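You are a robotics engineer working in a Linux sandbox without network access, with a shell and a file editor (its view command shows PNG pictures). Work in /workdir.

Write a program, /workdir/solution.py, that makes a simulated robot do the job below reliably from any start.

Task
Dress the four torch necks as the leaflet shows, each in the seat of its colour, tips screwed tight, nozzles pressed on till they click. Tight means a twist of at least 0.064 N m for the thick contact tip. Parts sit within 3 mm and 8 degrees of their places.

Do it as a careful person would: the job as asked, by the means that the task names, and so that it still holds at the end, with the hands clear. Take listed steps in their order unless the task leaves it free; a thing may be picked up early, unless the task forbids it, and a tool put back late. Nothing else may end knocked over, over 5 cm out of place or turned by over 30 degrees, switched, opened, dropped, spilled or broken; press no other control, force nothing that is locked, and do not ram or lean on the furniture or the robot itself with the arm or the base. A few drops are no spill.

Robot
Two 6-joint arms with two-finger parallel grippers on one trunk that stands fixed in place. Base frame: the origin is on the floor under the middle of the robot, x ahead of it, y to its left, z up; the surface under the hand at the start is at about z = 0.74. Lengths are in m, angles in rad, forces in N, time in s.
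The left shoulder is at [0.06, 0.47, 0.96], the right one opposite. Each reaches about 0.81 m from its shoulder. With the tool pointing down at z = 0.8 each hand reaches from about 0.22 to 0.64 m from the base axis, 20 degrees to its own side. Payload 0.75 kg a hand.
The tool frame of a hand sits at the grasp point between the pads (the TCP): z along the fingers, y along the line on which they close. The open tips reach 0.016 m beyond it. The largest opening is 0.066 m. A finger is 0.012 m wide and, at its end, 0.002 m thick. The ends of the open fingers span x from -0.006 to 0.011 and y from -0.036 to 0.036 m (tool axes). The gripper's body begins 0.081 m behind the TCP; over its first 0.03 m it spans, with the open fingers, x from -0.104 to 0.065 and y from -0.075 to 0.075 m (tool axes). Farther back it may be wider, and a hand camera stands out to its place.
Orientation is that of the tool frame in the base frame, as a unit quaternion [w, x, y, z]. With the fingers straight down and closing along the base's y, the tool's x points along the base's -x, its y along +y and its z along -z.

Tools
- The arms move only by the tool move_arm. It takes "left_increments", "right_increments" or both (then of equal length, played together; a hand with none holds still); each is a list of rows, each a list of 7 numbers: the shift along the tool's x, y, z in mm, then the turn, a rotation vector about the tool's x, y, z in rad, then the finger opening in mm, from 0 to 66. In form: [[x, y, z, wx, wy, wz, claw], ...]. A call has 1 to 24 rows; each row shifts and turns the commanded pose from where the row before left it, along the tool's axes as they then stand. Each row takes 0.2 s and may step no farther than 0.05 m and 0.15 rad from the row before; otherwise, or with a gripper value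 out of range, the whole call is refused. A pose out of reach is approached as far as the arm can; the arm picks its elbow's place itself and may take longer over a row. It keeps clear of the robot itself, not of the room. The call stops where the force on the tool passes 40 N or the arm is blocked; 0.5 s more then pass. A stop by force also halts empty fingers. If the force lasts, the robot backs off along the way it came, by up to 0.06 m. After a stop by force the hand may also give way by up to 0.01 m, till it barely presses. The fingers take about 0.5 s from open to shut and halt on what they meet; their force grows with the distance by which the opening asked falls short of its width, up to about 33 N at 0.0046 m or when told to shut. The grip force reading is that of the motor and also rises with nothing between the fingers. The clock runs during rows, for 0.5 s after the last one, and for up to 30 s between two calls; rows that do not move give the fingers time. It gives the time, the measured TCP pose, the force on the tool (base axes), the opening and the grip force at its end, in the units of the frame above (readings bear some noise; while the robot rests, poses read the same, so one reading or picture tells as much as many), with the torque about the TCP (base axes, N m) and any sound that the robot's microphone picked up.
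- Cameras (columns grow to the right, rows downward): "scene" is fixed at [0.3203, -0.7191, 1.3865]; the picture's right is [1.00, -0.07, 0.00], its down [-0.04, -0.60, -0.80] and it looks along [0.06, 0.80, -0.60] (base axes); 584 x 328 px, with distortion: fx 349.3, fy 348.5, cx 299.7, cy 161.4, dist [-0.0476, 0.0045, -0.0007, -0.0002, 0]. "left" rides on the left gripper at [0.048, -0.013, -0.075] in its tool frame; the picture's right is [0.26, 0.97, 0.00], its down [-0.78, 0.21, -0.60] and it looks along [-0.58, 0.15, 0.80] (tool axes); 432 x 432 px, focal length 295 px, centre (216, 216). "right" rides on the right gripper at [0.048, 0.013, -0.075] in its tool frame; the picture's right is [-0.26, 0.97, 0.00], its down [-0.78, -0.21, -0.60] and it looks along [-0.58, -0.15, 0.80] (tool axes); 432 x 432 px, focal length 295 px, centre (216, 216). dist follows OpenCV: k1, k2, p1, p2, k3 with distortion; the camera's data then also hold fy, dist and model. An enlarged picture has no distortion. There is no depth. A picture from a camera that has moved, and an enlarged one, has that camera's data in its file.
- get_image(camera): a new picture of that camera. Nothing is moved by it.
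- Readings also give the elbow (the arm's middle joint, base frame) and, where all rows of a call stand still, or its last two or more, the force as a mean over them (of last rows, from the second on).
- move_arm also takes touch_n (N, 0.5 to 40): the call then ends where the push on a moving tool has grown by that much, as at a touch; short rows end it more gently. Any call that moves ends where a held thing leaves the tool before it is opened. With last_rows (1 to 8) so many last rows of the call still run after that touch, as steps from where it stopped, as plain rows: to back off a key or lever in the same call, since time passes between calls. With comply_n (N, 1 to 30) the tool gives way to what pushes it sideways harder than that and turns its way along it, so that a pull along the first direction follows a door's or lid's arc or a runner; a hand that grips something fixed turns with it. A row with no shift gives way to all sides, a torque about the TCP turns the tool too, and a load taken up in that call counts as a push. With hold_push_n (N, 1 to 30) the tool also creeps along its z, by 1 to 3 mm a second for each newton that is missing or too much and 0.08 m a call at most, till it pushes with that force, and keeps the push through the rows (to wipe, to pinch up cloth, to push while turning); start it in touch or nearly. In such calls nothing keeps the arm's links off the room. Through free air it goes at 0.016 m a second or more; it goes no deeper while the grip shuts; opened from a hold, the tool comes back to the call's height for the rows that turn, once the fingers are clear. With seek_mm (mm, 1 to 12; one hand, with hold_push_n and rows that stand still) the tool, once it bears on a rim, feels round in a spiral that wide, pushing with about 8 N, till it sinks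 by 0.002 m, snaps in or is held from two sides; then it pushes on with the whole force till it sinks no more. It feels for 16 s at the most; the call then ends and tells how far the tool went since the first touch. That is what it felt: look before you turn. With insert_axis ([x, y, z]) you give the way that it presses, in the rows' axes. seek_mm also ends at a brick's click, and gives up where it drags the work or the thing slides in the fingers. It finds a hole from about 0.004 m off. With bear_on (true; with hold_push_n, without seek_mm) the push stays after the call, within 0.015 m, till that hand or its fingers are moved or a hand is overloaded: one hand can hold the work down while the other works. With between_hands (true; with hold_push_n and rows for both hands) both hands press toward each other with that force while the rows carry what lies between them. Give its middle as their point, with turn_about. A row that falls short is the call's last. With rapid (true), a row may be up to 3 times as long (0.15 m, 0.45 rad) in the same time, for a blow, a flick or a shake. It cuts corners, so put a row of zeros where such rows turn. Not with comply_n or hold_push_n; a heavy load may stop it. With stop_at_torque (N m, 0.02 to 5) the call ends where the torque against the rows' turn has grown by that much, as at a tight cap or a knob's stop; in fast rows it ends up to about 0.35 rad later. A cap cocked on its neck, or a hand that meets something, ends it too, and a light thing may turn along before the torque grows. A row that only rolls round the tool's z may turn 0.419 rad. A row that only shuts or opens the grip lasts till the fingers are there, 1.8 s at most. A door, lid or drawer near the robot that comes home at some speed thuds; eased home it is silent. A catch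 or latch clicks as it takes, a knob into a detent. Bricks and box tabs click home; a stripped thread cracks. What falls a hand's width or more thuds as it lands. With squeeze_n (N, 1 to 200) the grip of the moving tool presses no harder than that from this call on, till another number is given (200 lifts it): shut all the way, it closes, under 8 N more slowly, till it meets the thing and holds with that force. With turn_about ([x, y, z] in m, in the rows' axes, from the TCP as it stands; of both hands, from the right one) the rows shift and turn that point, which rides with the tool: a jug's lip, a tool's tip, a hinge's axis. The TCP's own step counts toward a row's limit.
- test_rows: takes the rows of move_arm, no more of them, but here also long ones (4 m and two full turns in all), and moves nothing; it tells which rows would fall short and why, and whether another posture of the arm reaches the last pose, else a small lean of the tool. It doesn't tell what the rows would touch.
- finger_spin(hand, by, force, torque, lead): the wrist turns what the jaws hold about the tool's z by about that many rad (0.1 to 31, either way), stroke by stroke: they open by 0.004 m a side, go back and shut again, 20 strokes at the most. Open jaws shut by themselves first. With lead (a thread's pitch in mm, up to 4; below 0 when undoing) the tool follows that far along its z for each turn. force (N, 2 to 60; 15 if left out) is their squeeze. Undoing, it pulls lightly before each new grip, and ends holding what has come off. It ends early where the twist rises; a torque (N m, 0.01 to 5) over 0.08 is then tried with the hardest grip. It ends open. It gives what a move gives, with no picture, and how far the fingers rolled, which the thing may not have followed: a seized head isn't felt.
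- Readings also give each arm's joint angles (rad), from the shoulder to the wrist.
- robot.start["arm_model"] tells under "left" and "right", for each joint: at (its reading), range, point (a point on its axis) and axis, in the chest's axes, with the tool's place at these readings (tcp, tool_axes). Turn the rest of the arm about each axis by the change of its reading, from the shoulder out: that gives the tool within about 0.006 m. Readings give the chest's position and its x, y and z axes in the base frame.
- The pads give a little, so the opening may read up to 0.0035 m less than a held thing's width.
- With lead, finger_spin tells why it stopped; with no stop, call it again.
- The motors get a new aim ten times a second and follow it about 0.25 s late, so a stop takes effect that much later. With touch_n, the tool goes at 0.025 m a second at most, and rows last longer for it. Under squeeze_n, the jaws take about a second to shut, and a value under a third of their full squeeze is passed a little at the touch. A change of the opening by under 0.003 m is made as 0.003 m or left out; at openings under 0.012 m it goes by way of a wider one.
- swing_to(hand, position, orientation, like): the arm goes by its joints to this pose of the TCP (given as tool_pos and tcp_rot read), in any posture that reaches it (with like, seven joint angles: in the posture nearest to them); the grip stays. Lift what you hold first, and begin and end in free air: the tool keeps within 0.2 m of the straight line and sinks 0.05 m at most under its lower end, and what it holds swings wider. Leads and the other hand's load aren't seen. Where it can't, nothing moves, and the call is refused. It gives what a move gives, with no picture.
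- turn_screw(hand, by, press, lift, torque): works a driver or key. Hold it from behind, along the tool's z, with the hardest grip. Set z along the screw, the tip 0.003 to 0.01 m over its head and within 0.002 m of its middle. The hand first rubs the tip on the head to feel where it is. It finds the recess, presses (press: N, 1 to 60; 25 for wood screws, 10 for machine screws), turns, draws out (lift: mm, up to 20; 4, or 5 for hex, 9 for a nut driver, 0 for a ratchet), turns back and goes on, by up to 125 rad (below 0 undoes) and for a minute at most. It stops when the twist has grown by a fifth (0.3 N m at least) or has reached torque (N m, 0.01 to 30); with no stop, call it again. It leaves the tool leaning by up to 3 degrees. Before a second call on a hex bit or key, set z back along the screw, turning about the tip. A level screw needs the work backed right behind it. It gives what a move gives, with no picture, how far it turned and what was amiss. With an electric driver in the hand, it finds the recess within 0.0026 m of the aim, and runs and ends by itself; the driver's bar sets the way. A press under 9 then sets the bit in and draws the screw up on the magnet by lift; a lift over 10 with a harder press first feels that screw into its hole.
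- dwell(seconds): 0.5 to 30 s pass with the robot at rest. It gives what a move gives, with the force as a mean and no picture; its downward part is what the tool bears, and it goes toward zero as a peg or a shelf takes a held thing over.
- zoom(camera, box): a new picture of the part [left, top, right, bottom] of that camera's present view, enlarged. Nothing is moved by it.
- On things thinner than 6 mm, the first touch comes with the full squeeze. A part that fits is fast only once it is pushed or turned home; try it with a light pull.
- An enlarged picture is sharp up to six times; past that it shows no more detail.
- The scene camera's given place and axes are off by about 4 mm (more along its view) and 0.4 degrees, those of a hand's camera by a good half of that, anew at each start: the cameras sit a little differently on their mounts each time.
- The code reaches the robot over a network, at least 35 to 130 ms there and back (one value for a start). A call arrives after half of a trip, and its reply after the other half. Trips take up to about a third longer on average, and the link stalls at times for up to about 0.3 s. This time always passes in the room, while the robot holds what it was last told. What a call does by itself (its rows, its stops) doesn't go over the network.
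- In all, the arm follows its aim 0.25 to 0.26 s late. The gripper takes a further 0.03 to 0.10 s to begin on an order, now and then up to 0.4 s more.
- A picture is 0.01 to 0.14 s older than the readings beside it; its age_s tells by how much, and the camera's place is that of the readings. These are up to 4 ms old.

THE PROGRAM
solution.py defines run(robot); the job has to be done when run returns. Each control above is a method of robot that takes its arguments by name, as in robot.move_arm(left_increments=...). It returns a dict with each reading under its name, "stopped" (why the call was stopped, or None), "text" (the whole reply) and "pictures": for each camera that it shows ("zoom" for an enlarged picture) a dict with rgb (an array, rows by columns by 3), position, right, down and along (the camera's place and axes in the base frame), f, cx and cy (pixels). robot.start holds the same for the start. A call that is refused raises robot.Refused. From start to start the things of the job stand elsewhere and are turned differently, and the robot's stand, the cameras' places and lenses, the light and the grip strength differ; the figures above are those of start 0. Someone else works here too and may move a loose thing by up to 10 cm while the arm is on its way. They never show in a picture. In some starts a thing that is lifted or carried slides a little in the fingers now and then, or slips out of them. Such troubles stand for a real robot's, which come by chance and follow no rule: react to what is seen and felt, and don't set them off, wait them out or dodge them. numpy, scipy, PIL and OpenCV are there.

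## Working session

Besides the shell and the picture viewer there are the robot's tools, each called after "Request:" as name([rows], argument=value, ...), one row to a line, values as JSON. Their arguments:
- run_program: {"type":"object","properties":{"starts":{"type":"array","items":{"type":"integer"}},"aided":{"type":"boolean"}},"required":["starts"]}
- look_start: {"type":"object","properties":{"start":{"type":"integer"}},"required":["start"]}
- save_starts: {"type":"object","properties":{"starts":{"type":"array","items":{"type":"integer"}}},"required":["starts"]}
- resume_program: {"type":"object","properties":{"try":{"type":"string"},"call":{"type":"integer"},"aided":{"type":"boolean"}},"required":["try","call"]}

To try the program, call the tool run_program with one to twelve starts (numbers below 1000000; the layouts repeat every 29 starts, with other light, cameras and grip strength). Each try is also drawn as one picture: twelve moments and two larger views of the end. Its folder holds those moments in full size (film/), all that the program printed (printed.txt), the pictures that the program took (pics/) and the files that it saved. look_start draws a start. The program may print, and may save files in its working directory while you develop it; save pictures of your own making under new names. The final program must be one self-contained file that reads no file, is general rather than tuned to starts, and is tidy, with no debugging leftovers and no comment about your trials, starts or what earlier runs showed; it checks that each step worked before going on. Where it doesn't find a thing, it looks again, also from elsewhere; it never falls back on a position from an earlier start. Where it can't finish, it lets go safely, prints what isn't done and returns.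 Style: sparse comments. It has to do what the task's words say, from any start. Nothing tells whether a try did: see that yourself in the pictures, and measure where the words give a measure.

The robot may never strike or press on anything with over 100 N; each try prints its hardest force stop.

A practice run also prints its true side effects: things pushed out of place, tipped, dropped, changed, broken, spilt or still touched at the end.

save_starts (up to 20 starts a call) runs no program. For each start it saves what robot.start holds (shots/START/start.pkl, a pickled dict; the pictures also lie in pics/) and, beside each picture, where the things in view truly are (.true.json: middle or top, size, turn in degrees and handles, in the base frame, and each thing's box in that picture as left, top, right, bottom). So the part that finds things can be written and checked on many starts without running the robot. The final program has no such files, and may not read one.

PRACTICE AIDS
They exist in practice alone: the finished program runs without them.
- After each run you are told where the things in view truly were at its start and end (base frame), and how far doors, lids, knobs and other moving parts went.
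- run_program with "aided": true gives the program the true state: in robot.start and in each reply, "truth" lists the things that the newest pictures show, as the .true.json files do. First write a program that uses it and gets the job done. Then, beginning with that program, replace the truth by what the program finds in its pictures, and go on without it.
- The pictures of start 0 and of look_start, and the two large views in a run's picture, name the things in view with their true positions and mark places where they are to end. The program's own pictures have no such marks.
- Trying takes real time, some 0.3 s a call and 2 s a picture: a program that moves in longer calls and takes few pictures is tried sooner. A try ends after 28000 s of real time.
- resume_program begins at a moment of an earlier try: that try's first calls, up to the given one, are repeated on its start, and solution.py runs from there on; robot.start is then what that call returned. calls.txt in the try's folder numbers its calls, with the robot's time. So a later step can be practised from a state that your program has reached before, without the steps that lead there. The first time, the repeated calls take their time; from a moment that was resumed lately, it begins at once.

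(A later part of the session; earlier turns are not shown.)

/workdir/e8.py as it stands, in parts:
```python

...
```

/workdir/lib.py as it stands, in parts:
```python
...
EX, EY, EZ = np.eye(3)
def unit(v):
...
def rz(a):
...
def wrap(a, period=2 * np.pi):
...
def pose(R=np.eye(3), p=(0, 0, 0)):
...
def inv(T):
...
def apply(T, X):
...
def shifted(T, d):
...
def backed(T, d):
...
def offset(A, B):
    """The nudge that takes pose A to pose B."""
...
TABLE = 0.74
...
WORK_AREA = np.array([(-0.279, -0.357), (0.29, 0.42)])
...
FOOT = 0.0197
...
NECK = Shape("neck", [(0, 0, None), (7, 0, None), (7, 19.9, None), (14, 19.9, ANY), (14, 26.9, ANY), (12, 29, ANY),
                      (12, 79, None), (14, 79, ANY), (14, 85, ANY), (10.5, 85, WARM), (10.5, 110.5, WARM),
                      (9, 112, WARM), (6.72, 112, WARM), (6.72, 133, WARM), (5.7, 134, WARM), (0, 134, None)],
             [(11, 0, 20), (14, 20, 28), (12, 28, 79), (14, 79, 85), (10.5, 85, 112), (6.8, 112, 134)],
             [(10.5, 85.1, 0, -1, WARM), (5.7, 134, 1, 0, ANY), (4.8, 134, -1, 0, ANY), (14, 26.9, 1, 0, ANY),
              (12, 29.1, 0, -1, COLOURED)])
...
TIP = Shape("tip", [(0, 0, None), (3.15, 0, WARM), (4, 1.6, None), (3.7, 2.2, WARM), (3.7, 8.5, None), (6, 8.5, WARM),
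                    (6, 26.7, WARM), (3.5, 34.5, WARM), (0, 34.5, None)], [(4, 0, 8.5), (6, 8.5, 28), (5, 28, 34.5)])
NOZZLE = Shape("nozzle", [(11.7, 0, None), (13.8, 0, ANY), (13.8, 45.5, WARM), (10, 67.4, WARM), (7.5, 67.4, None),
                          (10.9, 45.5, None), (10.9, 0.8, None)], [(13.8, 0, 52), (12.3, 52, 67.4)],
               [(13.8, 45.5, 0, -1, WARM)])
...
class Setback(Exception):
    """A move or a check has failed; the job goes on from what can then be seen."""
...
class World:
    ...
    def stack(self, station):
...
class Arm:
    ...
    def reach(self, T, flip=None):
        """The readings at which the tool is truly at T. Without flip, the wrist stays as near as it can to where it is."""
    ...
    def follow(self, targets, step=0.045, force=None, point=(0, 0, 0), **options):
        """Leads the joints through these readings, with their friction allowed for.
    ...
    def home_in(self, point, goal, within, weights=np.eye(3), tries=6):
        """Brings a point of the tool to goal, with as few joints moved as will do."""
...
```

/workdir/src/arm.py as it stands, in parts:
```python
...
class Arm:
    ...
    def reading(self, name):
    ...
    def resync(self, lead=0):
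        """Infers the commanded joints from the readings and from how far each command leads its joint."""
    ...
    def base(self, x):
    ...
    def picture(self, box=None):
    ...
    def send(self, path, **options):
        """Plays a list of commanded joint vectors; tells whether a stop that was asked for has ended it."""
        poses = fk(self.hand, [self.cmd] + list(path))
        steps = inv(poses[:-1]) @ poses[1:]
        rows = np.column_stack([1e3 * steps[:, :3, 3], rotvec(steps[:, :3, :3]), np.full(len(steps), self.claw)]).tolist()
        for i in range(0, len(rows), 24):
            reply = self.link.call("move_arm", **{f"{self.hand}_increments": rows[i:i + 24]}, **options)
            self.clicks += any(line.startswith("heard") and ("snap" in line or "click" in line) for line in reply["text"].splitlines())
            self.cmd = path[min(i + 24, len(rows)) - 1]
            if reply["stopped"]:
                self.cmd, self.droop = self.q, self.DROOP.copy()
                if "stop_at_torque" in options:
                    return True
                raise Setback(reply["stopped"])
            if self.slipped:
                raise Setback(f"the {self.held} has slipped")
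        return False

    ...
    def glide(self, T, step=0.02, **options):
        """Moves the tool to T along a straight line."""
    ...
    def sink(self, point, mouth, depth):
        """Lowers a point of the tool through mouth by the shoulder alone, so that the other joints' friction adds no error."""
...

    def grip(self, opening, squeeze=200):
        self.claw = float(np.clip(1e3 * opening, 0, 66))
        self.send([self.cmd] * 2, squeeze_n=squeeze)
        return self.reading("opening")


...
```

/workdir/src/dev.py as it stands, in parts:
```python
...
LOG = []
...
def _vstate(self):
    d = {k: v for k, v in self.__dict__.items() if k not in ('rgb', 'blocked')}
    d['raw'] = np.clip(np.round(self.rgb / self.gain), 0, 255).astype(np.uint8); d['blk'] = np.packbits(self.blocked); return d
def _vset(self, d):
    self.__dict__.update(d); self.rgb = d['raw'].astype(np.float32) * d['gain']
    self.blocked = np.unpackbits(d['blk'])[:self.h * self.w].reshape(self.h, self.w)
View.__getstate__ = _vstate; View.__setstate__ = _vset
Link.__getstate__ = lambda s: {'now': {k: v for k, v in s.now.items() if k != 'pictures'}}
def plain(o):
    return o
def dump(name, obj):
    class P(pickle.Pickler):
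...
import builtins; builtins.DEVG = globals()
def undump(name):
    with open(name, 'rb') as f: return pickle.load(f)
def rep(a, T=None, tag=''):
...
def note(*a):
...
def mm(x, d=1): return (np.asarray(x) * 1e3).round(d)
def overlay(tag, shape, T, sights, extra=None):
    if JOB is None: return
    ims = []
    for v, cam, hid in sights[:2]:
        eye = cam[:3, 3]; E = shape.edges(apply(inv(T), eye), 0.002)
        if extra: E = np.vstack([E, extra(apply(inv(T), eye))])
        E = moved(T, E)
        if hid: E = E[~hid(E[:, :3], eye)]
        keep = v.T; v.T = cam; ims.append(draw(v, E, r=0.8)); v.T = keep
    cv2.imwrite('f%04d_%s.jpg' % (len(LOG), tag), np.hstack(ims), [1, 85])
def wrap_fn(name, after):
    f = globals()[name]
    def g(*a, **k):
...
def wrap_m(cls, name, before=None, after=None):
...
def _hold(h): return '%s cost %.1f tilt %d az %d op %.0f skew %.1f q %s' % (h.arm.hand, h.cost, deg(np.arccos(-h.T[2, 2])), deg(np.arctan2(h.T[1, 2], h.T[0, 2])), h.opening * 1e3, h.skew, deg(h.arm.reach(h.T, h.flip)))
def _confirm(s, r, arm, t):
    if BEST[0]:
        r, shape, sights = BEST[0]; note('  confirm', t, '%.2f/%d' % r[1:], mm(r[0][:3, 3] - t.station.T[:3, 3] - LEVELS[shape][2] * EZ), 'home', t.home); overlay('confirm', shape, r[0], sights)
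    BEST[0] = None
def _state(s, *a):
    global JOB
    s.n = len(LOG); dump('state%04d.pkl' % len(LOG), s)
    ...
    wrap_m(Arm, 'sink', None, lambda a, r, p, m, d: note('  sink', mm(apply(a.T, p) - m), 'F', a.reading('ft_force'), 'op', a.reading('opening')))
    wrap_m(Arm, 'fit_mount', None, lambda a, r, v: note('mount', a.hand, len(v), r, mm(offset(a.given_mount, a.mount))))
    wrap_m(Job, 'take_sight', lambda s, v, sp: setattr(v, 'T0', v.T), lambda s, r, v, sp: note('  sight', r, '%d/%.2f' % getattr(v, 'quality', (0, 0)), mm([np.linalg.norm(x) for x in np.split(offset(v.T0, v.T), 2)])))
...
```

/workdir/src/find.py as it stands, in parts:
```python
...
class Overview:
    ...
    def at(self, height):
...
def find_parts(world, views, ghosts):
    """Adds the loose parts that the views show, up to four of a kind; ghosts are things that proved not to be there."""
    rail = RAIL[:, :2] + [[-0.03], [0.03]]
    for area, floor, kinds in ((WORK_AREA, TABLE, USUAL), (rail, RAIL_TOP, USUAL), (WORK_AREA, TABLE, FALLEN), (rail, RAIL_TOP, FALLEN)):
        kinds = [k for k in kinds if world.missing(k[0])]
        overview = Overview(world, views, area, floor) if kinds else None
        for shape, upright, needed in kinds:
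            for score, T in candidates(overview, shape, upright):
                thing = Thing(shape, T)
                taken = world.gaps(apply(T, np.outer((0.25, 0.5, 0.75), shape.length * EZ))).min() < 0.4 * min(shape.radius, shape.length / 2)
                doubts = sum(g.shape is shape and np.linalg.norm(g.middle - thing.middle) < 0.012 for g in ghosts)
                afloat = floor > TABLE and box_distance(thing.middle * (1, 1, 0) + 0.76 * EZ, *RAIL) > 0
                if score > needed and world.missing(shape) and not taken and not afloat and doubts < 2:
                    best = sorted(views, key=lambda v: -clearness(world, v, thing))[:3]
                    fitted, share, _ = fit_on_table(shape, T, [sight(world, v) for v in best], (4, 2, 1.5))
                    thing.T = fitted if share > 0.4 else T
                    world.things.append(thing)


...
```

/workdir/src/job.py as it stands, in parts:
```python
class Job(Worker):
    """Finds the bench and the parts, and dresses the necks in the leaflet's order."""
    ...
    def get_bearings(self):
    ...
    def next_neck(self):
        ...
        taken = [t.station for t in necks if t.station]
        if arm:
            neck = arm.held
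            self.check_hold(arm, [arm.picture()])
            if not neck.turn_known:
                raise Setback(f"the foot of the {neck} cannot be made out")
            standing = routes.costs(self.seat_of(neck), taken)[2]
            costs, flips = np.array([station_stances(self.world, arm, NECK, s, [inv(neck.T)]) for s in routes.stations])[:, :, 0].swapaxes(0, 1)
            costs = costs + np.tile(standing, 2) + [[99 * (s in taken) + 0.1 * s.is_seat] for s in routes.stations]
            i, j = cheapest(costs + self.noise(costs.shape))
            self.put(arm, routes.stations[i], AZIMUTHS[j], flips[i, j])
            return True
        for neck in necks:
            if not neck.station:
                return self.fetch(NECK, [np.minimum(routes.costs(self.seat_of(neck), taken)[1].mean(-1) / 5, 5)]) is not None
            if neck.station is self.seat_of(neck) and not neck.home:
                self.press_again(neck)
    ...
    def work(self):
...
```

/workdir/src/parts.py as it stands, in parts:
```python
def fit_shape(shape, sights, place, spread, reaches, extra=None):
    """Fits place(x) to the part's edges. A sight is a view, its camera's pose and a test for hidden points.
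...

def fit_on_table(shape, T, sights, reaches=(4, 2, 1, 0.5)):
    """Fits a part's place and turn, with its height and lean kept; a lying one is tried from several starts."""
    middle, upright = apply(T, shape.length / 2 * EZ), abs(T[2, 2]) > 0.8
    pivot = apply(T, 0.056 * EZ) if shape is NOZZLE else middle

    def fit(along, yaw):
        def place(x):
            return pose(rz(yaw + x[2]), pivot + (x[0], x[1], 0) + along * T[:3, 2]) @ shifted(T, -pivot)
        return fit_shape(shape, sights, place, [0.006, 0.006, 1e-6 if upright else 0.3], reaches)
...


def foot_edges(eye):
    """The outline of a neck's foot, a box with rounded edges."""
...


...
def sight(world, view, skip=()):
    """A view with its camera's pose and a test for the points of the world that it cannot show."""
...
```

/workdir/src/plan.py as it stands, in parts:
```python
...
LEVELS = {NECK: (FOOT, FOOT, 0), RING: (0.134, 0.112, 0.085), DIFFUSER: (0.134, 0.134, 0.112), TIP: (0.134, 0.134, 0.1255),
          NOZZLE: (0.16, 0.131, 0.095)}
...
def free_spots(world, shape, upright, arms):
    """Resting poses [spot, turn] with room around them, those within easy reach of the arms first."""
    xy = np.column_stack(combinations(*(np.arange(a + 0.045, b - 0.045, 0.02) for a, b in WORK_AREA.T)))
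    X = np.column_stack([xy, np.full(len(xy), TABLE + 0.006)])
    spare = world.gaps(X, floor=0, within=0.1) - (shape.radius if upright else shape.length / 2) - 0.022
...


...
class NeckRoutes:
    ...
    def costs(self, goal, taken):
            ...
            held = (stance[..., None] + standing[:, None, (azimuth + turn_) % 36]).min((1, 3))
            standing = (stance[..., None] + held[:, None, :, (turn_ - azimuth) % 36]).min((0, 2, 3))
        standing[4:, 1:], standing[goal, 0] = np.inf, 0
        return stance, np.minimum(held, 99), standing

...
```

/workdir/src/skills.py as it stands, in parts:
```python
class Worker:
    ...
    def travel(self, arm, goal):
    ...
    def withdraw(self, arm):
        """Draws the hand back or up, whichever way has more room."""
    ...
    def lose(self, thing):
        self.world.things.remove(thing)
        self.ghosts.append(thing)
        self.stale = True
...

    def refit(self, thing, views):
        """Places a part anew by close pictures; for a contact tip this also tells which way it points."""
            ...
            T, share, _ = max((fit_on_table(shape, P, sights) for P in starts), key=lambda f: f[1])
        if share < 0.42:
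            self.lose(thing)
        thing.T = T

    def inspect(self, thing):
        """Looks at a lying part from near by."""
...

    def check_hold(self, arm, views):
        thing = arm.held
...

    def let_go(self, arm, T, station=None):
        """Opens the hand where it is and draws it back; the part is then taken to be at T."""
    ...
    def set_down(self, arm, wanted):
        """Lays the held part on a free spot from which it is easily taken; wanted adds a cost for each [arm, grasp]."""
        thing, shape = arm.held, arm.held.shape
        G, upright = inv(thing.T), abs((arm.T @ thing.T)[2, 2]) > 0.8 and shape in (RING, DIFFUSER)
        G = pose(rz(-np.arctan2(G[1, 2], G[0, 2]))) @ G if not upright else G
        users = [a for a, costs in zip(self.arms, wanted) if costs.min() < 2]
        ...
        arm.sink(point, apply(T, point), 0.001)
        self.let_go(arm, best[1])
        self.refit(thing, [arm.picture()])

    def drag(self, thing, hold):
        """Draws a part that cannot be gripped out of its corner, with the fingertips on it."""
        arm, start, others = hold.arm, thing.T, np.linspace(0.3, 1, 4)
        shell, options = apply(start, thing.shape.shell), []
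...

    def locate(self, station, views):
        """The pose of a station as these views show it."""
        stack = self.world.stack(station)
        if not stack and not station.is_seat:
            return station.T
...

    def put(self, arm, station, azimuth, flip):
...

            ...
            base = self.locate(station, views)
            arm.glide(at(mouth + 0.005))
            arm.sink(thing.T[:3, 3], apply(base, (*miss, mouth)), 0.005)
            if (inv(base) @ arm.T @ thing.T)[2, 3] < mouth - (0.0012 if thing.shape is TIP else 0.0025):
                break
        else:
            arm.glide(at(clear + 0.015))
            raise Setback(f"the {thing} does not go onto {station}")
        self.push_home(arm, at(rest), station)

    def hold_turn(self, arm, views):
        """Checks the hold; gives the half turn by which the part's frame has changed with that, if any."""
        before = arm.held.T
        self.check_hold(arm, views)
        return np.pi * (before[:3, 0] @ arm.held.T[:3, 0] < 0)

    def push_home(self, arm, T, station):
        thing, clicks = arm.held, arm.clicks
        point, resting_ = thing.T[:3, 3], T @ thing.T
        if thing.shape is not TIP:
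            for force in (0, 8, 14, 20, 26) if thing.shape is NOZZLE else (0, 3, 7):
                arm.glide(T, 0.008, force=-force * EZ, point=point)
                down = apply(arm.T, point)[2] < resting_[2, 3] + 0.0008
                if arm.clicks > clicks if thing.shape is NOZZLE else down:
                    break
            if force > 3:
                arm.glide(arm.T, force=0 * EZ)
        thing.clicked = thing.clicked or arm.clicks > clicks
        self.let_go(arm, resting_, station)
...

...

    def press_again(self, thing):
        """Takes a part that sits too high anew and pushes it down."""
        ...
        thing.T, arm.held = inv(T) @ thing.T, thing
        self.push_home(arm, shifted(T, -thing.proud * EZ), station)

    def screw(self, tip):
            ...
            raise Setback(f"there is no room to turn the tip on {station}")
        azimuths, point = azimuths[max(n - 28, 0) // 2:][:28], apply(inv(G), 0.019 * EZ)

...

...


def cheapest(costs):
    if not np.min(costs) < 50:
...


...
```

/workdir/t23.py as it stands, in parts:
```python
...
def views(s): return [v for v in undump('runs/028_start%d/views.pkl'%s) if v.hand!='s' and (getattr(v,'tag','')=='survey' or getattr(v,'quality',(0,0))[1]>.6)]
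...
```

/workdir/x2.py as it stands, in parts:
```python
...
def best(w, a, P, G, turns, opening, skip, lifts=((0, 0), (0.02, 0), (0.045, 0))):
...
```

```bash
cd /workdir && grep -n -A14 "^def push" src_old*/*.py e8.py 2>/dev/null | cut -c1-220 | head -30; cat e17.py e18.py | cut -c1-240
```

```text
def truth(link, a, tag=''):
    v = a.picture(); tr = LOG[-1][2].get('truth') or []
    print('     T', tag, [(t['name'][:9], np.round(np.array(t['centre']) * 1e3, 1).tolist(), t['yaw']) for t in tr if abs(t['centre'][0] - .525) < .02 and abs(t['centre'][1] - .056) < .02])
    return v
def run(robot):
    link, L, R, w = load(robot, '/workdir/runs/023_start0/s7.pkl')
    nk = [t for t in w.things if t.colour == 'blue'][0]
    t = L.held; L.held = None
    stack = [t for t in w.things if np.linalg.norm(t.middle[:2] - nk.middle[:2]) < 0.01]
    try:
        pass
        pass
        G = grasp_pose(80, 0.019, (0.003, 0.005)); ts = arc(w, L, nk, G, 0.127, 0.026, stack, -0.6); print('arc', np.degrees(ts[[0, -1]]).round(), len(ts))
        a0, a1 = ts.max() - 0.1, ts.min() + 0.1; h = 0.1255; point = inv(G)[:3, 3] + 0.019 * G[2, :3]
        at = lambda h, az: nk.T @ pose(rz(az), h * EZ) @ G
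        def where(tag):
            W = inv(nk.T) @ L.T @ inv(G); print(tag, 't %.0f #%d' % (link.now['clock'], len(LOG)), (W[:3, 3] * 1e3).round(1), 'az %.0f' % np.degrees(np.arctan2(W[1, 0], W[0, 0])), 'F', L.reading('ft_force'), L.reading('wrist_torque'), L.rea
        def sweep(a, b, **k):
            q = L.q; qs = []
            for x in np.linspace(a, b, int(abs(a - b) / 0.12) + 2)[1:]: q = L.reach(at(h, x), q); qs.append(q)
            return L.follow(qs, **k)
        pass
        for k, sq in enumerate((6, 6, 6, 6, 6, 12, 20, 200, 200)):
            fine(L, at(h, a0), point, 0.0015, 3, verbose=False)
            L.grip(0, squeeze_n=sq)
            sweep(a0, a1, force=-2 * EZ, point=point); where('turned %d' % sq); print([l for l in L.reply['text'].split('\n') if 'mean' in l or 'torque' in l], L.reading('grip_force'))
            L.grip(0.026); v = truth(link, L, 'open %d' % k)
            sweep(a1, a0); v = L.picture(); zoom_at(L, apply(nk.T, 0.145 * EZ), 0.06, v)
            h = max(h - 0.0007, 0.1255)
        keep('s8.pkl', link, L=L, R=R, w=w)
    finally:
        dump('views.pkl', VIEWS)
SIDE = np.array((-0.03, 0.2, 0.05))
def run(robot):
    link, L, R, w = load(robot, '/workdir/runs/024_start0/s8.pkl'); L.other = R
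    nk = [t for t in w.things if t.colour == 'blue'][0]
    near = lambda sh, p: min([t for t in w.things if t.shape is sh], key=lambda t: np.linalg.norm(t.middle[:2] - p))
    w.things.append(Thing(TIP, shifted(nk.T, 0.1255 * EZ)))
    stack = [t for t in w.things if np.linalg.norm(t.middle[:2] - nk.middle[:2]) < 0.01]
    try:
        L.glide(shifted(L.T, -0.06 * L.T[:3, 2] + 0.02 * EZ)); L.grip(0.066, squeeze_n=200); go(w, L, L.park)
        t = near(NOZZLE, (-0.187, -0.31)); print(t.middle)
        a = R; o = best_look(a, t.middle + (-0.03, 0.0, 0.17), t.middle); go(w, a, o[2]); v = a.picture(); z = zoom_at(a, t.middle, 0.09, v)
        fits = []
        for flip in (0, np.pi):
            yaw = np.arctan2(t.T[1, 2], t.T[0, 2]) + flip
            fits.append(fit_on_table(NOZZLE, lying(*t.middle[:2], yaw, NOZZLE), [sight_of(w, a, z, [t])])); print(fits[-1][1:], fits[-1][0][:3, 2:].T)
        t.T = max(fits, key=lambda f: f[1])[0]
        G = lying_grasp(80, 0.028, 0.011)
        ts = [x for x in np.arange(0, 6.28, np.pi / 2) if (t.T @ pose(rz(x)) @ G)[2, 2] < -0.5]
        v = pick(w, a, t, G, ts, 'nozzle'); zoom_at(a, apply(a.T @ t.T, 0.02 * EZ), 0.08, v)
        keep('s9.pkl', link, L=L, R=R, w=w)
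        G = inv(t.T); ts = arc(w, a, nk, G, 0.095, 0.042, stack, -0.6); ts2 = arc(w, a, nk, G, 0.175, 0.042, stack, -0.6); print('arc', np.degrees(ts[[0, -1]]).round(), np.degrees(ts2[[0, -1]]).round())
        az = np.median(ts[np.isin(ts, ts2)])
        at = lambda h, az: nk.T @ pose(rz(az), h * EZ) @ inv(t.T)
        def where(tag):
            W = inv(nk.T) @ a.T @ t.T; print(tag, 't %.0f #%d' % (link.now['clock'], len(LOG)), (W[:3, 3] * 1e3).round(1), 'tilt', np.degrees(W[:2, 2]).round(1), 'F', a.reading('ft_force'), a.reading('opening')); say(a); return W[2, 3]
        go(w, a, a.reach(at(0.185, az), np.array([0, .3, 1.5, 0, -6, 0]))); print(np.degrees(a.q).round()); a.glide(at(0.165, az)); where('over')
        v = a.picture(); z = zoom_at(a, apply(nk.T, 0.165 * EZ), 0.08, v); side_view(w, L, apply(nk.T, 0.18 * EZ), 0.12)
        a.glide(at(0.14, az)); fine(a, at(0.14, az), t.T[:3, 3], 0.001); where('hover'); a.picture(); side_view(w, L, apply(nk.T, 0.17 * EZ), 0.12)
        keep('s10.pkl', link, L=L, R=R, w=w, az=az)
        for h, f in ((0.12, 0), (0.105, 0), (0.095, 0), (0.095, 4), (0.095, 8), (0.095, 12), (0.095, 16), (0.095, 20), (0.095, 25)):
            a.glide(at(h, az), force=-f * EZ, point=t.T[:3, 3]); where('down %g %g' % (h, f))
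            if f in (0, 25): a.picture(); side_view(w, L, apply(nk.T, 0.13 * EZ), 0.12)
        a.glide(at(0.095, az), force=0 * EZ); a.grip(0.045); a.glide(shifted(a.T, -0.05 * a.T[:3, 2])); v = a.picture(); side_view(w, L, apply(nk.T, 0.125 * EZ), 0.1)
        keep('s11.pkl', link, L=L, R=R, w=w, az=az)
    finally:
        dump('views.pkl', VIEWS)
```

```bash
cd /workdir && ls runs/029_start2/pics | head -70 | tr '\n' ' '; cat runs/029_start2/pics/118_right.json 2>/dev/null | head -c 700; cat off.py
```

```text
000_left.json 000_left.png 000_right.json 000_right.png 000_scene.json 000_scene.png 005_left.json 005_left.png 007_left.json 007_left.png 010_left.json 010_left.png 012_left.json 012_left.png 014_left.json 014_left.png 017_left.json 017_left.png 019_left.json 019_left.png 022_left.json 022_left.png 024_left.json 024_left.png 028_left.json 028_left.png 031_left.json 031_left.png 033_left.json 033_left.png 036_left.json 036_left.png 038_left.json 038_left.png 041_left.json 041_left.png 043_left.json 043_left.png 045_left.json 045_left.png 049_right.json 049_right.png 051_right.json 051_right.png 054_right.json 054_right.png 056_right.json 056_right.png 059_right.json 059_right.png 062_right.json 062_right.png 064_right.json 064_right.png 067_right.json 067_right.png 069_right.json 069_right.png 073_right.json 073_right.png 075_right.json 075_right.png 078_right.json 078_right.png 080_right.json 080_right.png 083_right.json 083_right.png 085_right.json 085_right.png import numpy as np,cv2,pickle,sys
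exec(open('/workdir/lib.py').read())
from mont import mont
def facing(v,X,half,hz,res):
    """rectify onto the vertical plane through X that faces the camera"""
    d=X-v.T[:3,3]; U=unit(np.cross(d,EZ))
    us=np.arange(-half,half,res); zs=np.arange(hz[1],hz[0],-res)
    P=X*(1,1,0)+us[None,:,None]*U+zs[:,None,None]*EZ
    im=np.clip(v.sample(v.rgb,v.project(P),cv2.BORDER_CONSTANT),0,255).astype('u1')[...,::-1].copy()
    for t in np.arange(-np.floor(half/.002),half/.002)*.002:
        k=int(round((t+half)/res)); big=round(t*1000)%10==0; cv2.line(im,(k,0),(k,12 if big else 6),(0,255,255))
        if big: cv2.putText(im,'%d'%round(t*1000),(k-8,24),0,0.35,(0,255,255))
    for t in np.arange(np.ceil(hz[0]/.002),hz[1]/.002)*.002:
        k=int(round((hz[1]-t)/res)); big=round(t*1000)%10==0; cv2.line(im,(0,k),(12 if big else 6,k),(0,255,255))
        if big: cv2.putText(im,'%d'%round(t*1000),(13,k+3),0,0.35,(0,255,255))
    return im
def img(v,s=1): return draw(v,np.zeros((0,10)),s)
def flat(v,X,yaw,hu,hv,res):
    U=rz(yaw)[:,0]; V=rz(yaw)[:,1]
    us=np.arange(-hu,hu,res); vs=np.arange(hv,-hv,-res)
    P=X+us[None,:,None]*U+vs[:,None,None]*V
    im=np.clip(v.sample(v.rgb,v.project(P),cv2.BORDER_CONSTANT),0,255).astype('u1')[...,::-1].copy()
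    for t in np.arange(-np.floor(hu/.001),hu/.001)*.001:
        k=int(round((t+hu)/res)); big=round(t*1000)%5==0; cv2.line(im,(k,0),(k,12 if big else 6),(0,255,255))
        if big: cv2.putText(im,'%d'%round(t*1000),(k-8,24),0,0.35,(0,255,255))
    for t in np.arange(-np.floor(hv/.001),hv/.001)*.001:
        k=int(round((hv-t)/res)); big=round(t*1000)%5==0; cv2.line(im,(0,k),(12 if big else 6,k),(0,255,255))
        if big: cv2.putText(im,'%d'%round(t*1000),(13,k+3),0,0.35,(0,255,255))
    return im
```

```bash
cd /workdir && df -h . | tail -1 && du -sh runs && python - <<'E'
s=open('src/dev.py').read()
s=s.replace("""    d['raw'] = np.clip(np.round(self.rgb / self.gain), 0, 255).astype(np.uint8); d['blk'] = np.packbits(self.blocked); return d
def _vset(self, d):
""","""    d['raw'] = np.clip(np.round(self.rgb / self.gain), 0, 255).astype(np.uint8); d['blk'] = np.packbits(self.blocked)
    if LIGHT[0]: d['raw'] = _key(d['raw'])
    return d
import hashlib, glob
LIGHT = [False]; PICS = {}
def _key(raw): return hashlib.md5(np.ascontiguousarray(raw[100:110]).tobytes()).hexdigest()
def _vset(self, d):
    if isinstance(d['raw'], str): d['raw'] = cv2.imread(PICS[d['raw']])[..., ::-1] if d['raw'] in PICS else np.zeros((d['h'], d['w'], 3), np.uint8)
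""")
s=s.replace("""def undump(name):
""","""def light(name, obj):
    LIGHT[0] = True; dump(name, obj); LIGHT[0] = False
def undump(name):
    d = os.path.dirname(name)
    if d not in PICS and 'state' not in name:
        PICS[d] = 1
        for f in glob.glob(d + '/pics/*.png'): PICS[_key(cv2.imread(f)[..., ::-1])] = f
""")
s=s.replace("""    cv2.imwrite('f%04d_%s.jpg' % (len(LOG), tag), np.hstack(ims), [1, 85])
""","""    cv2.imwrite('f%04d_%s.jpg' % (len(LOG), tag), np.hstack(ims), [1, 85])
    light('f%04d_%s.pkl' % (len(LOG), tag), (shape, T, [s[0] for s in sights], JOB.world))
""")
open('src/dev.py','w').write(s)

s=open('src/arm.py').read()
s=s.replace("""                if "stop_at_torque" in options:
""","""                if "stop_at_torque" in options or "seek_mm" in options:
""")
s=s.replace("""    def grip(self, opening, squeeze=200):
""","""    def seek(self):
        \"\"\"Feels round for the hole under what is held, and pushes into it.\"\"\"
        self.send([self.cmd] * 2, hold_push_n=8, seek_mm=3, insert_axis=(-self.T[2, :3]).tolist())
        self.resync()

    def grip(self, opening, squeeze=200):
""")
open('src/arm.py','w').write(s)

s=open('src/parts.py').read()
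old=s[s.index("    def fit(along, yaw):"):s.index("def foot_edges")]
new='''    def fit(along, aside, yaw):
        def place(x):
            return pose(rz(yaw + x[2]), pivot + (x[0], x[1], 0) + along * T[:3, 2] + aside * np.cross(EZ, T[:3, 2])) @ shifted(T, -pivot)
        return fit_shape(shape, sights, place, [0.006, 0.006, 1e-6 if upright else 0.3], reaches)
    starts = [(0, 0, 0), (-0.006, 0, 0), (0.006, 0, 0), (0, 0, -0.2), (0, 0, 0.2), (0, 0, -0.4), (0, 0, 0.4)]
    starts += [(0, aside, 0) for aside in (-0.006, 0.006, -0.012, 0.012)] * rolled
    return max((fit(*start) for start in starts[:1 if upright else None]), key=lambda f: f[1])


'''
s=s.replace(old,new).replace("def fit_on_table(shape, T, sights, reaches=(4, 2, 1, 0.5)):","def fit_on_table(shape, T, sights, reaches=(4, 2, 1, 0.5), rolled=True):")
open('src/parts.py','w').write(s)
s=open('src/find.py').read()
s=s.replace("[sight(world, v) for v in best], (4, 2, 1.5))","[sight(world, v) for v in best], (4, 2, 1.5), False)")
open('src/find.py','w').write(s)
s=open('src/plan.py').read()
s=s.replace("for a, b in WORK_AREA.T)))\n    X = np.column_stack([xy, np.full(len(xy), TABLE + 0.006)])","for a, b in WORK_AREA.T + ((0.02, 0), (0, 0)))))\n    X = np.column_stack([xy, np.full(len(xy), TABLE + 0.006)])")
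open('src/plan.py','w').write(s)

s=open('src/skills.py').read()
old=s[s.index("        self.world.things.remove(thing)\n        squared"):s.index("    def check_hold")]
new='''        place, station = thing.T, thing.station
        squared = pose(rz(hold.skew), T[:3, 3]) @ shifted(place, -T[:3, 3])
        self.world.things.remove(thing)
        thing.T, thing.station, thing.home, arm.held = inv(T) @ squared, None, False, thing
        try:
            if station and station.is_seat:
                self.draw_out(arm)
            arm.glide(shifted(T, 0.04 * EZ))
        except Setback:
            self.let_go(arm, place, station)
            raise

    def draw_out(self, arm):
        """Pulls a neck from a seat by force rather than by way, for any push to the side wedges it."""
        T = arm.T
        for force in (6, 9, 12, 15, 18, 21, 24):
            arm.glide(shifted(T, (arm.T[2, 3] - T[2, 3] + 0.002) * EZ), force=force * EZ)
            if arm.T[2, 3] - T[2, 3] > FOOT:
                return
        raise Setback(f"the {arm.held} sticks in the seat")

'''
s=s.replace(old,new)
s=s.replace("""        thing, shape = arm.held, arm.held.shape
        G, upright""","""        thing, shape = arm.held, arm.held.shape
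        self.check_hold(arm, [arm.picture()])
        G, upright""")
s=s.replace("""        self.let_go(arm, best[1])
        self.refit(thing, [arm.picture()])
""","""        self.let_go(arm, best[1])
        if upright:
            self.refit(thing, [arm.picture()])
        else:
            self.inspect(thing)
""")
s=s.replace("        if share < 0.42:\n","        if share < 0.33:\n")
old=s[s.index("            arm.glide(at(mouth + 0.005))"):s.index("    def hold_turn")]
new='''            arm.glide(at(mouth + 0.005))
            if self.enter(arm, apply(base, (*miss, mouth))):
                return self.push_home(arm, base[2, 3] + rest, station)
        arm.glide(at(clear + 0.015))
        raise Setback(f"the {thing} does not go onto {station}")

    def enter(self, arm, mouth):
        """Lowers the held part; tells whether it has gone in far enough to be let go."""
        shape, point = arm.held.shape, arm.held.T[:3, 3]

        def depth():
            return mouth[2] - apply(arm.T, point)[2]
        try:
            arm.sink(point, mouth, 0.005)
        except Setback:
            if shape is TIP and arm.reading("opening") < arm.width - 0.002:
                return True
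            raise
        if shape is TIP:
            return depth() > 0.0012
        if 0.0025 < depth() < 0.009:
            arm.glide(shifted(arm.T, (depth() - 0.012) * EZ), 0.004, force=-2 * EZ, point=point)
        if shape is NECK and depth() < 0.008:
            arm.seek()
        return depth() > 0.008

'''
s=s.replace(old,new)
old=s[s.index("    def push_home("):s.index("    def press_again")]
new='''    def push_home(self, arm, height, station):
        """Presses the held part down till its lower end is at this height, or a nozzle till it clicks, and lets go."""
        thing, clicks, point = arm.held, arm.clicks, arm.held.T[:3, 3]
        T = shifted(arm.T, (height - apply(arm.T, point)[2]) * EZ)
        if thing.shape is not TIP:
            for force in (0, 8, 14, 20, 26) if thing.shape is NOZZLE else (0, 3, 7):
                arm.glide(T, 0.008, force=-force * EZ, point=point)
                if arm.clicks > clicks if thing.shape is NOZZLE else apply(arm.T, point)[2] < height + 0.002:
                    break
            if force > 3:
                arm.glide(arm.T, force=0 * EZ)
        thing.clicked = thing.clicked or arm.clicks > clicks
        X = (T @ thing.T)[:3, 0]
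        self.let_go(arm, pose(rz(np.arctan2(X[1], X[0])), station.T[:3, 3] + LEVELS[thing.shape][2] * EZ), station)
        self.confirm(thing, [arm.picture(), self.close_up(arm, thing)])

    def close_up(self, arm, thing):
        length = min(thing.shape.length, 0.06)
        return arm.close_up(apply(thing.T, (length / 2 - 0.005) * EZ), length + 0.04)

    def confirm(self, thing, views):
        """Checks by pictures that a part is on its station, and how high it sits."""
        station, shape = thing.station, thing.shape
        clear, _, rest = LEVELS[shape]
        below = [t for t in self.world.stack(station) if t is not thing]
        sights = [sight(self.world, v, below + [thing]) for v in views]

        def fit(height):
            def place(x):
                return pose(thing.T[:3, :3], station.T[:3, 3] + x[:3]), height + x[3]
            return fit_stack(below, shape, sights, place)
        proud, share = max((fit(h) for h in np.arange(rest, rest + 0.011 if shape is TIP else clear, 0.004)), key=lambda f: f[1])
        if share < 0.35:
            self.lose(thing)
        thing.T, thing.proud = pose(thing.T[:3, :3], apply(station.T, (rest + proud) * EZ)), proud
        thing.home = proud < 0.002 and shape is not TIP and (shape is not NOZZLE or thing.clicked or proud < 0.001)

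'''
s=s.replace(old,new)
open('src/skills.py','w').write(s)
E
```

```text
/dev/vda        252G  2.6G   79G   4% /
1.1G	runs
```

```bash
cd /workdir && python - <<'E'
s=open('src/skills.py').read()
old=s[s.index("    def confirm(self, thing, views):"):s.index("    def press_again")]
new='''    def confirm(self, thing, views):
        """Checks by pictures that a part is on its station, and how high it sits on what is below it."""
        station, shape = thing.station, thing.shape
        clear, _, rest = LEVELS[shape]
        base, sights = self.locate(station, views, thing), [sight(self.world, v, [thing]) for v in views]
        across = unit(np.cross(thing.middle - views[0].T[:3, 3], EZ))

        def fit(height):
            return fit_shape(shape, sights, lambda x: pose(thing.T[:3, :3], base[:3, 3] + x[0] * across + (height + x[1]) * EZ),
                             [0.001, 0.003], (3, 1.5, 0.8, 0.5))
        T, share, _ = max(map(fit, np.arange(rest, rest + 0.011 if shape is TIP else clear, 0.004)), key=lambda f: f[1])
        if share < 0.35:
            self.lose(thing)
        thing.proud = T[2, 3] - base[2, 3] - rest
        thing.T = pose(T[:3, :3], apply(station.T, (rest + thing.proud) * EZ))
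        thing.home = thing.proud < 0.002 and shape is not TIP and (shape is not NOZZLE or thing.clicked or thing.proud < 0.001)
        return T

'''
s=s.replace(old,new)
s=s.replace('''    def locate(self, station, views):
        """The pose of a station as these views show it."""
        stack = self.world.stack(station)
''','''    def locate(self, station, views, but=None):
        """The pose of a station as these views show it."""
        stack = [t for t in self.world.stack(station) if t is not but]
''')
s=s.replace("self.push_home(arm, shifted(T, -thing.proud * EZ), station)","self.push_home(arm, (T @ thing.T)[2, 3] - thing.proud, station)")
old=s[s.index("        azimuths, point = azimuths[max(n - 28"):s.index("def cheapest")]
new='''        first, last = azimuths[max(n - 28, 0) // 2:][:28][[0, -1]]
        point, place = apply(inv(G), 0.019 * EZ), tip.T[:3, 3]

        def at(azimuth):
            return pose(rz(azimuth), place) @ G

        def sweep(end, step, **options):
            start = (first + last) / 2 + wrap(np.arctan2(arm.T[1, 2], arm.T[0, 2]) - (first + last) / 2)
            turns = np.linspace(start, end, int(abs(end - start) / step) + 2)[1:]
            return arm.follow(arm.reach(at(turns), flip), point=point, **options)
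        arm.claw = 26.0
        self.travel(arm, arm.reach(backed(at(first), 0.04), flip))
        for _ in range(32):
            place = self.confirm(tip, [arm.picture(), self.close_up(arm, tip)])[:3, 3]
            if tight:
                break
            if np.linalg.norm(offset(arm.T, at(first))[:3]) > 0.01:
                arm.glide(at(first))
            arm.home_in(point, place + 0.019 * EZ, 0.0015, tries=2)
            arm.grip(0, 12 if tip.proud > 0.0012 else 200)
            if tip.proud > 0.0012:
                sweep(last, 0.12, force=-2 * EZ)
            else:
                stops += sweep(max(last, first - 1.1), 0.05, force=-2 * EZ, stop_at_torque=0.09)
                ends += 1
                tight = ends >= 7
            arm.grip(0.026)
            sweep(first, 0.12)
        tip.home = tight
        self.withdraw(arm)


'''
s=s.replace(old,new).replace("        arm.claw = 26.0\n","        arm.claw, tight, stops, ends = 26.0, False, 0, 0\n")
open('src/skills.py','w').write(s)
s=open('src/job.py').read()
s=s.replace("[[99 * (s in taken) + 0.1 * s.is_seat] for s in routes.stations]","[[99 * (s in taken)] for s in routes.stations]")
open('src/job.py','w').write(s)
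s=open('src/plan.py').read()
s=s.replace("""            standing = (stance[..., None] + held[:, None, :, (turn_ - azimuth) % 36]).min((0, 2, 3))
""","""            standing = (stance[..., None] + held[:, None, :, (turn_ - azimuth) % 36]).min((0, 2, 3))
            standing[4:] += 1.5
""")
open('src/plan.py','w').write(s)
s=open('src/dev.py').read()
old=s[s.index("def _confirm"):s.index("def _state")]
new='''def _confirm(s, r, t, views):
    if r is not None:
        note('  confirm', t, 'proud', mm(t.proud, 2), 'home', t.home); overlay('confirm', t.shape, r, [sight(s.world, v, [t]) for v in views])
'''
s=s.replace(old,new)
s=s.replace("""    wrap_m(Arm, 'fit_mount',""","""    wrap_m(Arm, 'seek', lambda a: setattr(a, 'p0', (a.T @ a.held.T)[:3, 3]), lambda a, r: note('  seek', mm((a.T @ a.held.T)[:3, 3] - a.p0) if a.held else '', 'F', a.reading('ft_force')))
    wrap_m(Arm, 'fit_mount',""")
open('src/dev.py','w').write(s)
E
cat > r1.py <<'E'

def run(robot):
    job = Job(robot)
    try:
        job.get_bearings()
        job.work()
    except Exception:
        traceback.print_exc(file=sys.stdout)
    print('cpu', time.process_time(), 'calls', len(LOG))
E
./mk r1.py
```

```text
(no output)
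```

Request:
run_program(starts=[0,2])

```text
start 0: the program ran to its end; ended at 272 s after 191 calls; force stops 0; side effects: none; picture: runs/033_start0/film.png
truly, at the start (base frame, m): white torch neck middle [0.5, 0.265, 0.811], turned -70.0 degrees; insulator ring middle [0.629, 0.141, 0.745], turned 88.0 degrees; gas diffuser middle [0.594, -0.113, 0.749], turned -132.0 degrees; blue torch neck middle [0.36, 0.265, 0.811], turned -125.0 degrees; insulator ring middle [0.316, -0.09, 0.745], turned -31.0 degrees; gas diffuser middle [0.351, 0.038, 0.749], turned -39.0 degrees; red torch neck middle [0.57, 0.265, 0.811], turned -30.0 degrees; insulator ring middle [0.355, -0.016, 0.745], turned -119.0 degrees; gas diffuser middle [0.455, 0.087, 0.749], turned -87.0 degrees; green torch neck middle [0.43, 0.265, 0.811], turned -90.0 degrees; insulator ring middle [0.408, 0.147, 0.745], turned -70.0 degrees; gas diffuser middle [0.643, -0.193, 0.749], turned 53.0 degrees; thick contact tip middle [0.647, -0.102, 0.746], turned -142.0 degrees; wide gas nozzle middle [0.537, -0.258, 0.754], turned -117.0 degrees; thick contact tip middle [0.291, -0.023, 0.746], turned -13.0 degrees; wide gas nozzle middle [0.338, -0.29, 0.754], turned 27.0 degrees
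truly, at the end (base frame, m): white torch neck middle [0.525, 0.128, 0.819], turned -90.0 degrees; insulator ring middle [0.629, 0.141, 0.745], turned 88.0 degrees; gas diffuser middle [0.594, -0.113, 0.749], turned -132.0 degrees; blue torch neck middle [0.36, 0.265, 0.811], turned -125.0 degrees; insulator ring middle [0.316, -0.09, 0.745], turned -31.0 degrees; red torch neck middle [0.57, 0.265, 0.811], turned -30.0 degrees; green torch neck middle [0.499, 0.265, 0.811], turned 91.0 degrees; insulator ring middle [0.408, 0.147, 0.745], turned -70.0 degrees; gas diffuser middle [0.643, -0.193, 0.749], turned 53.0 degrees; thick contact tip middle [0.408, -0.128, 0.746], turned 49.0 degrees; wide gas nozzle middle [0.537, -0.258, 0.754], turned -117.0 degrees; wide gas nozzle middle [0.338, -0.29, 0.754], turned 27.0 degrees; wide gas nozzle middle [0.427, -0.247, 0.754], turned -103.0 degrees; thick contact tip middle [0.342, -0.154, 0.746], turned 17.0 degrees; wide gas nozzle middle [0.312, 0.132, 0.754], turned 169.0 degrees; yellow roll box middle [0.335, -0.44, 0.755], turned -82.0 degrees
setback: the arm does not get there
setback: the arm does not get there
setback: out of reach
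setback: out of reach
setback: out of reach
setback: out of reach
setback: out of reach
setback: out of reach
Traceback (most recent call last):
  File "solution.py", line 2268, in run
    job.work()
    ~~~~~~~~^^
  File "solution.py", line 2099, in work
    self.persist(self.next_neck)
    ~~~~~~~~~~~~^^^^^^^^^^^^^^^^
  File "solution.py", line 2094, in persist
    raise Setback(str(trouble or "the work does not get on"))
<run_path>.Setback: out of reach
cpu 29.752816462 calls 191

start 2: the program ran to its end; ended at 2302 s after 1416 calls; force stops 2, the hardest at 40 N; side effects: none; picture: runs/033_start2/film.png
truly, at the start (base frame, m): white torch neck middle [0.45, 0.265, 0.811], turned -70.0 degrees; insulator ring middle [0.294, 0.054, 0.745], turned 19.0 degrees; gas diffuser middle [0.309, -0.252, 0.749], turned -55.0 degrees; blue torch neck middle [0.31, 0.265, 0.811], turned -125.0 degrees; insulator ring middle [0.415, 0.007, 0.745], turned -100.0 degrees; gas diffuser middle [0.325, -0.311, 0.749], turned 38.0 degrees; red torch neck middle [0.52, 0.265, 0.811], turned -30.0 degrees; insulator ring middle [0.432, 0.202, 0.745], turned -157.0 degrees; gas diffuser middle [0.412, 0.071, 0.749], turned 173.0 degrees; green torch neck middle [0.38, 0.265, 0.811], turned -90.0 degrees; insulator ring middle [0.265, -0.097, 0.745], turned -54.0 degrees; gas diffuser middle [0.266, -0.047, 0.749], turned -13.0 degrees; thick contact tip middle [0.595, 0.282, 0.746], turned -159.0 degrees; wide gas nozzle middle [0.571, -0.047, 0.754], turned -93.0 degrees; thick contact tip middle [0.569, -0.208, 0.746], turned -33.0 degrees; wide gas nozzle middle [0.274, -0.183, 0.754], turned -88.0 degrees
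truly, at the end (base frame, m): white torch neck middle [0.475, 0.128, 0.819], turned -90.0 degrees; insulator ring middle [0.475, -0.088, 0.842], turned -36.0 degrees; gas diffuser middle [0.475, 0.056, 0.873], turned -56.0 degrees; blue torch neck middle [0.475, 0.056, 0.819], turned 90.0 degrees; insulator ring middle [0.475, -0.016, 0.842], turned -106.0 degrees; gas diffuser middle [0.475, -0.088, 0.873], turned 178.0 degrees; red torch neck middle [0.475, -0.016, 0.819], turned 88.0 degrees; gas diffuser middle [0.475, -0.016, 0.873], turned 117.0 degrees; green torch neck middle [0.475, -0.088, 0.819], turned 89.0 degrees; insulator ring middle [0.475, 0.056, 0.842], turned -29.0 degrees; thick contact tip middle [0.475, 0.056, 0.895], turned 134.0 degrees; wide gas nozzle middle [0.341, -0.159, 0.754], turned -171.0 degrees; thick contact tip middle [0.475, -0.088, 0.895], turned -133.0 degrees; wide gas nozzle middle [0.274, -0.183, 0.754], turned -88.0 degrees; wide gas nozzle middle [0.256, 0.131, 0.754], turned -29.0 degrees; thick contact tip middle [0.475, -0.016, 0.895], turned 138.0 degrees
setback: the nozzle is not where it was seen
setback: out of reach
setback: the tip is not where it was seen
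setback: a tip is missing
setback: a tip is missing
setback: the tip is not where it was seen
setback: a tip is missing
setback: a tip is missing
setback: a tip is missing
setback: a tip is missing
Traceback (most recent call last):
  File "solution.py", line 2268, in run
    job.work()
    ~~~~~~~~^^
  File "solution.py", line 2101, in work
    self.persist(self.next_part, shape, below)
    ~~~~~~~~~~~~^^^^^^^^^^^^^^^^^^^^^^^^^^^^^^
  File "solution.py", line 2094, in persist
    raise Setback(str(trouble or "the work does not get on"))
<run_path>.Setback: a tip is missing
cpu 130.725079419 calls 1416
```

```bash
cd /workdir; grep -v "sight\|mount" runs/033_start0/notes.txt | cut -c1-190 | tail -42; tail -14 runs/033_start0/moves.txt | cut -c1-200
```

```text
#180 256   letgo [-25. 245. 744.] err [0.1 1.5 1.7] op 0.0232 clicks 0
#184 259   confirm green neck proud 0.43 home True
#184 259 TAKE green neck [-25. 245. 811.] left cost 0.0 tilt 50 az -50 op 33 skew 0.0 q [-14  31 120  65 -29 -41]
#187 264 !! SETBACK the arm does not get there < travel reach_for take next_neck persist
#187 264   travel missed [-11  24 125  71 -30 -44] [ -60   41   72   49   93 -125]
#187 264   width 23.2
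#187 264 RECOVER
#187 264 TAKE green neck [-25. 245. 811.] left cost 0.0 tilt 50 az -45 op 33 skew 0.0 q [-16  30 121  54 -27 -36]
#190 270 !! SETBACK the arm does not get there < travel reach_for take next_neck persist
#190 270   travel missed [-14  23 128  59 -27 -39] [ -71   49   41   49  116 -114]
#190 270   width 23.2
#190 270 RECOVER
#190 270 TAKE green neck [-25. 245. 811.] left cost 0.0 tilt 50 az -45 op 33 skew 0.0 q [-16  30 121  54 -27 -36]
#191 272 !! SETBACK out of reach < glide withdraw travel reach_for take
#191 272   travel missed [-14  23 128  59 -27 -39] [ -71   51   28   54  123 -104]
#191 272   width 23.2
#191 272 RECOVER
#191 272 TAKE green neck [-25. 245. 811.] left cost 0.0 tilt 50 az -45 op 33 skew 0.0 q [-16  30 121  54 -27 -36]
#191 272 !! SETBACK out of reach < glide withdraw travel reach_for take
#191 272   travel missed [-14  23 128  59 -27 -39] [ -71   51   28   54  123 -104]
#191 272   width 23.2
#191 272 RECOVER
#191 272 TAKE green neck [-25. 245. 811.] left cost 0.0 tilt 62 az -60 op 33 skew 0.0 q [ -8  38 118  68 -48 -31]
#191 272 !! SETBACK out of reach < glide withdraw travel reach_for take
#191 272   travel missed [ -4  33 123  73 -50 -32] [ -71   51   28   54  123 -104]
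#191 272   width 23.2
#191 272 RECOVER
#191 272 TAKE green neck [-25. 245. 811.] left cost 0.0 tilt 50 az -45 op 33 skew 0.0 q [-16  30 121  54 -27 -36]
#191 272 !! SETBACK out of reach < glide withdraw travel reach_for take
#191 272   travel missed [-14  23 128  59 -27 -39] [ -71   51   28   54  123 -104]
#191 272   width 23.2
#191 272 RECOVER
#191 272 TAKE green neck [-25. 245. 811.] left cost 0.0 tilt 62 az -60 op 33 skew 0.0 q [ -8  38 118  68 -48 -31]
#191 272 !! SETBACK out of reach < glide withdraw travel reach_for take
#191 272   travel missed [ -4  33 123  73 -50 -32] [ -71   51   28   54  123 -104]
#191 272   width 23.2
#191 272 RECOVER
#191 272 TAKE green neck [-25. 245. 811.] left cost 0.0 tilt 50 az -60 op 33 skew 0.0 q [-11  33 115  83 -35 -49]
#191 272 !! SETBACK out of reach < glide withdraw travel reach_for take
#191 272   travel missed [ -8  27 120  89 -37 -52] [ -71   51   28   54  123 -104]
#191 272   width 23.2
#191 272 !! SETBACK out of reach < persist work run <module> _run_code
#176 252.1 l n2 p [-27.6 241.2 821.2] q [ -44.3   42.8   87.2   56.7   70.3 -130.4] F [0.1, -1.0, -0.6] M [0.06, 0.04, 0.06] op 0.0232 32.9  
#177 253.1 l n2 p [-26.7 240.4 820.7] q [ -44.3   43.    86.9   56.6   70.3 -130.5] F [-3.9, 4.2, -1.0] M [-0.02, -0.01, 0.04] op 0.0232 33.3  
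#178 254.2 l n3 p [-28.7 242.7 811. ] q [ -44.3   44.4   86.7   56.7   70.6 -130.4] F [-3.4, 3.6, -1.1] M [-0.05, -0.02, -0.01] op 0.0232 33.1  
#179 255.4 l n3 p [-28.5 242.3 802.2] q [ -44.2   45.7   86.1   56.6   70.3 -130.6] F [-3.7, 3.0, 0.1] M [0.05, 0.08, 0.08] op 0.0232 32.4  
#180 256.3 l n2 p [-26.9 241.6 798.5] q [ -44.2   46.5   85.5   56.9   70.3 -130.8] F [-4.6, 3.3, 2.2] M [0.04, 0.08, 0.05] op 0.0232 32.9  
#181 257.5 l n2 p [-25.4 240.4 799.5] q [ -44.2   46.5   85.1   56.9   70.4 -130.9] F [-3.8, 3.9, 2.1] M [-0.1, 0.05, -0.03] op 0.038 0.1 {'squeeze_n': 200} 
#182 258.8 l n4 p [-45.2 212.4 829.6] q [ -48.3   43.9   83.6   54.4   75.6 -129.7] F [0.7, -0.6, -3.2] M [-0.04, -0.08, -0.05] op 0.038 0.2  
#185 261.1 l n4 p [-67.5 184.7 858.5] q [ -52.4   41.8   81.2   52.    81.  -128.1] F [0.8, 0.5, -3.3] M [-0.07, -0.1, -0.04] op 0.0532 0.2  
#186 262.8 l n4 p [-89.  157.3 886.2] q [ -56.3   40.7   77.5   50.1   86.7 -126.4] F [0.0, -0.9, -3.2] M [-0.08, -0.06, -0.05] op 0.0532 0.1  
#187 264.4 l n4 p [-111.7  130.   910.8] q [ -60.2   40.6   72.4   48.5   92.8 -124.8] F [-1.8, 5.2, 0.6] M [-0.06, -0.02, -0.06] op 0.0532 0.1  
#188 266.2 l n4 p [-134.6  102.4  937.8] q [ -63.8   41.5   65.4   47.5   99.5 -122.4] F [-3.8, 7.5, 0.9] M [-0.11, -0.12, -0.06] op 0.0532 0.1  
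#189 268.0 l n4 p [-157.    73.4  964.5] q [ -67.3   44.1   55.4   47.6  107.1 -119. ] F [-2.7, 7.1, -0.2] M [-0.06, -0.03, -0.02] op 0.0532 0.0  
#190 269.6 l n4 p [-179.4   45.4  991.8] q [ -70.5   49.    41.1   49.2  115.7 -113.7] F [-3.7, 10.0, -1.3] M [-0.08, -0.03, -0.03] op 0.0532 0.1  
#191 271.5 l n4 p [-178.8   45.3 1036.3] q [ -70.5   51.3   28.2   53.8  122.6 -104.3] F [-3.6, 11.3, -0.9] M [-0.07, 0.0, -0.02] op 0.0532 0.2  
```

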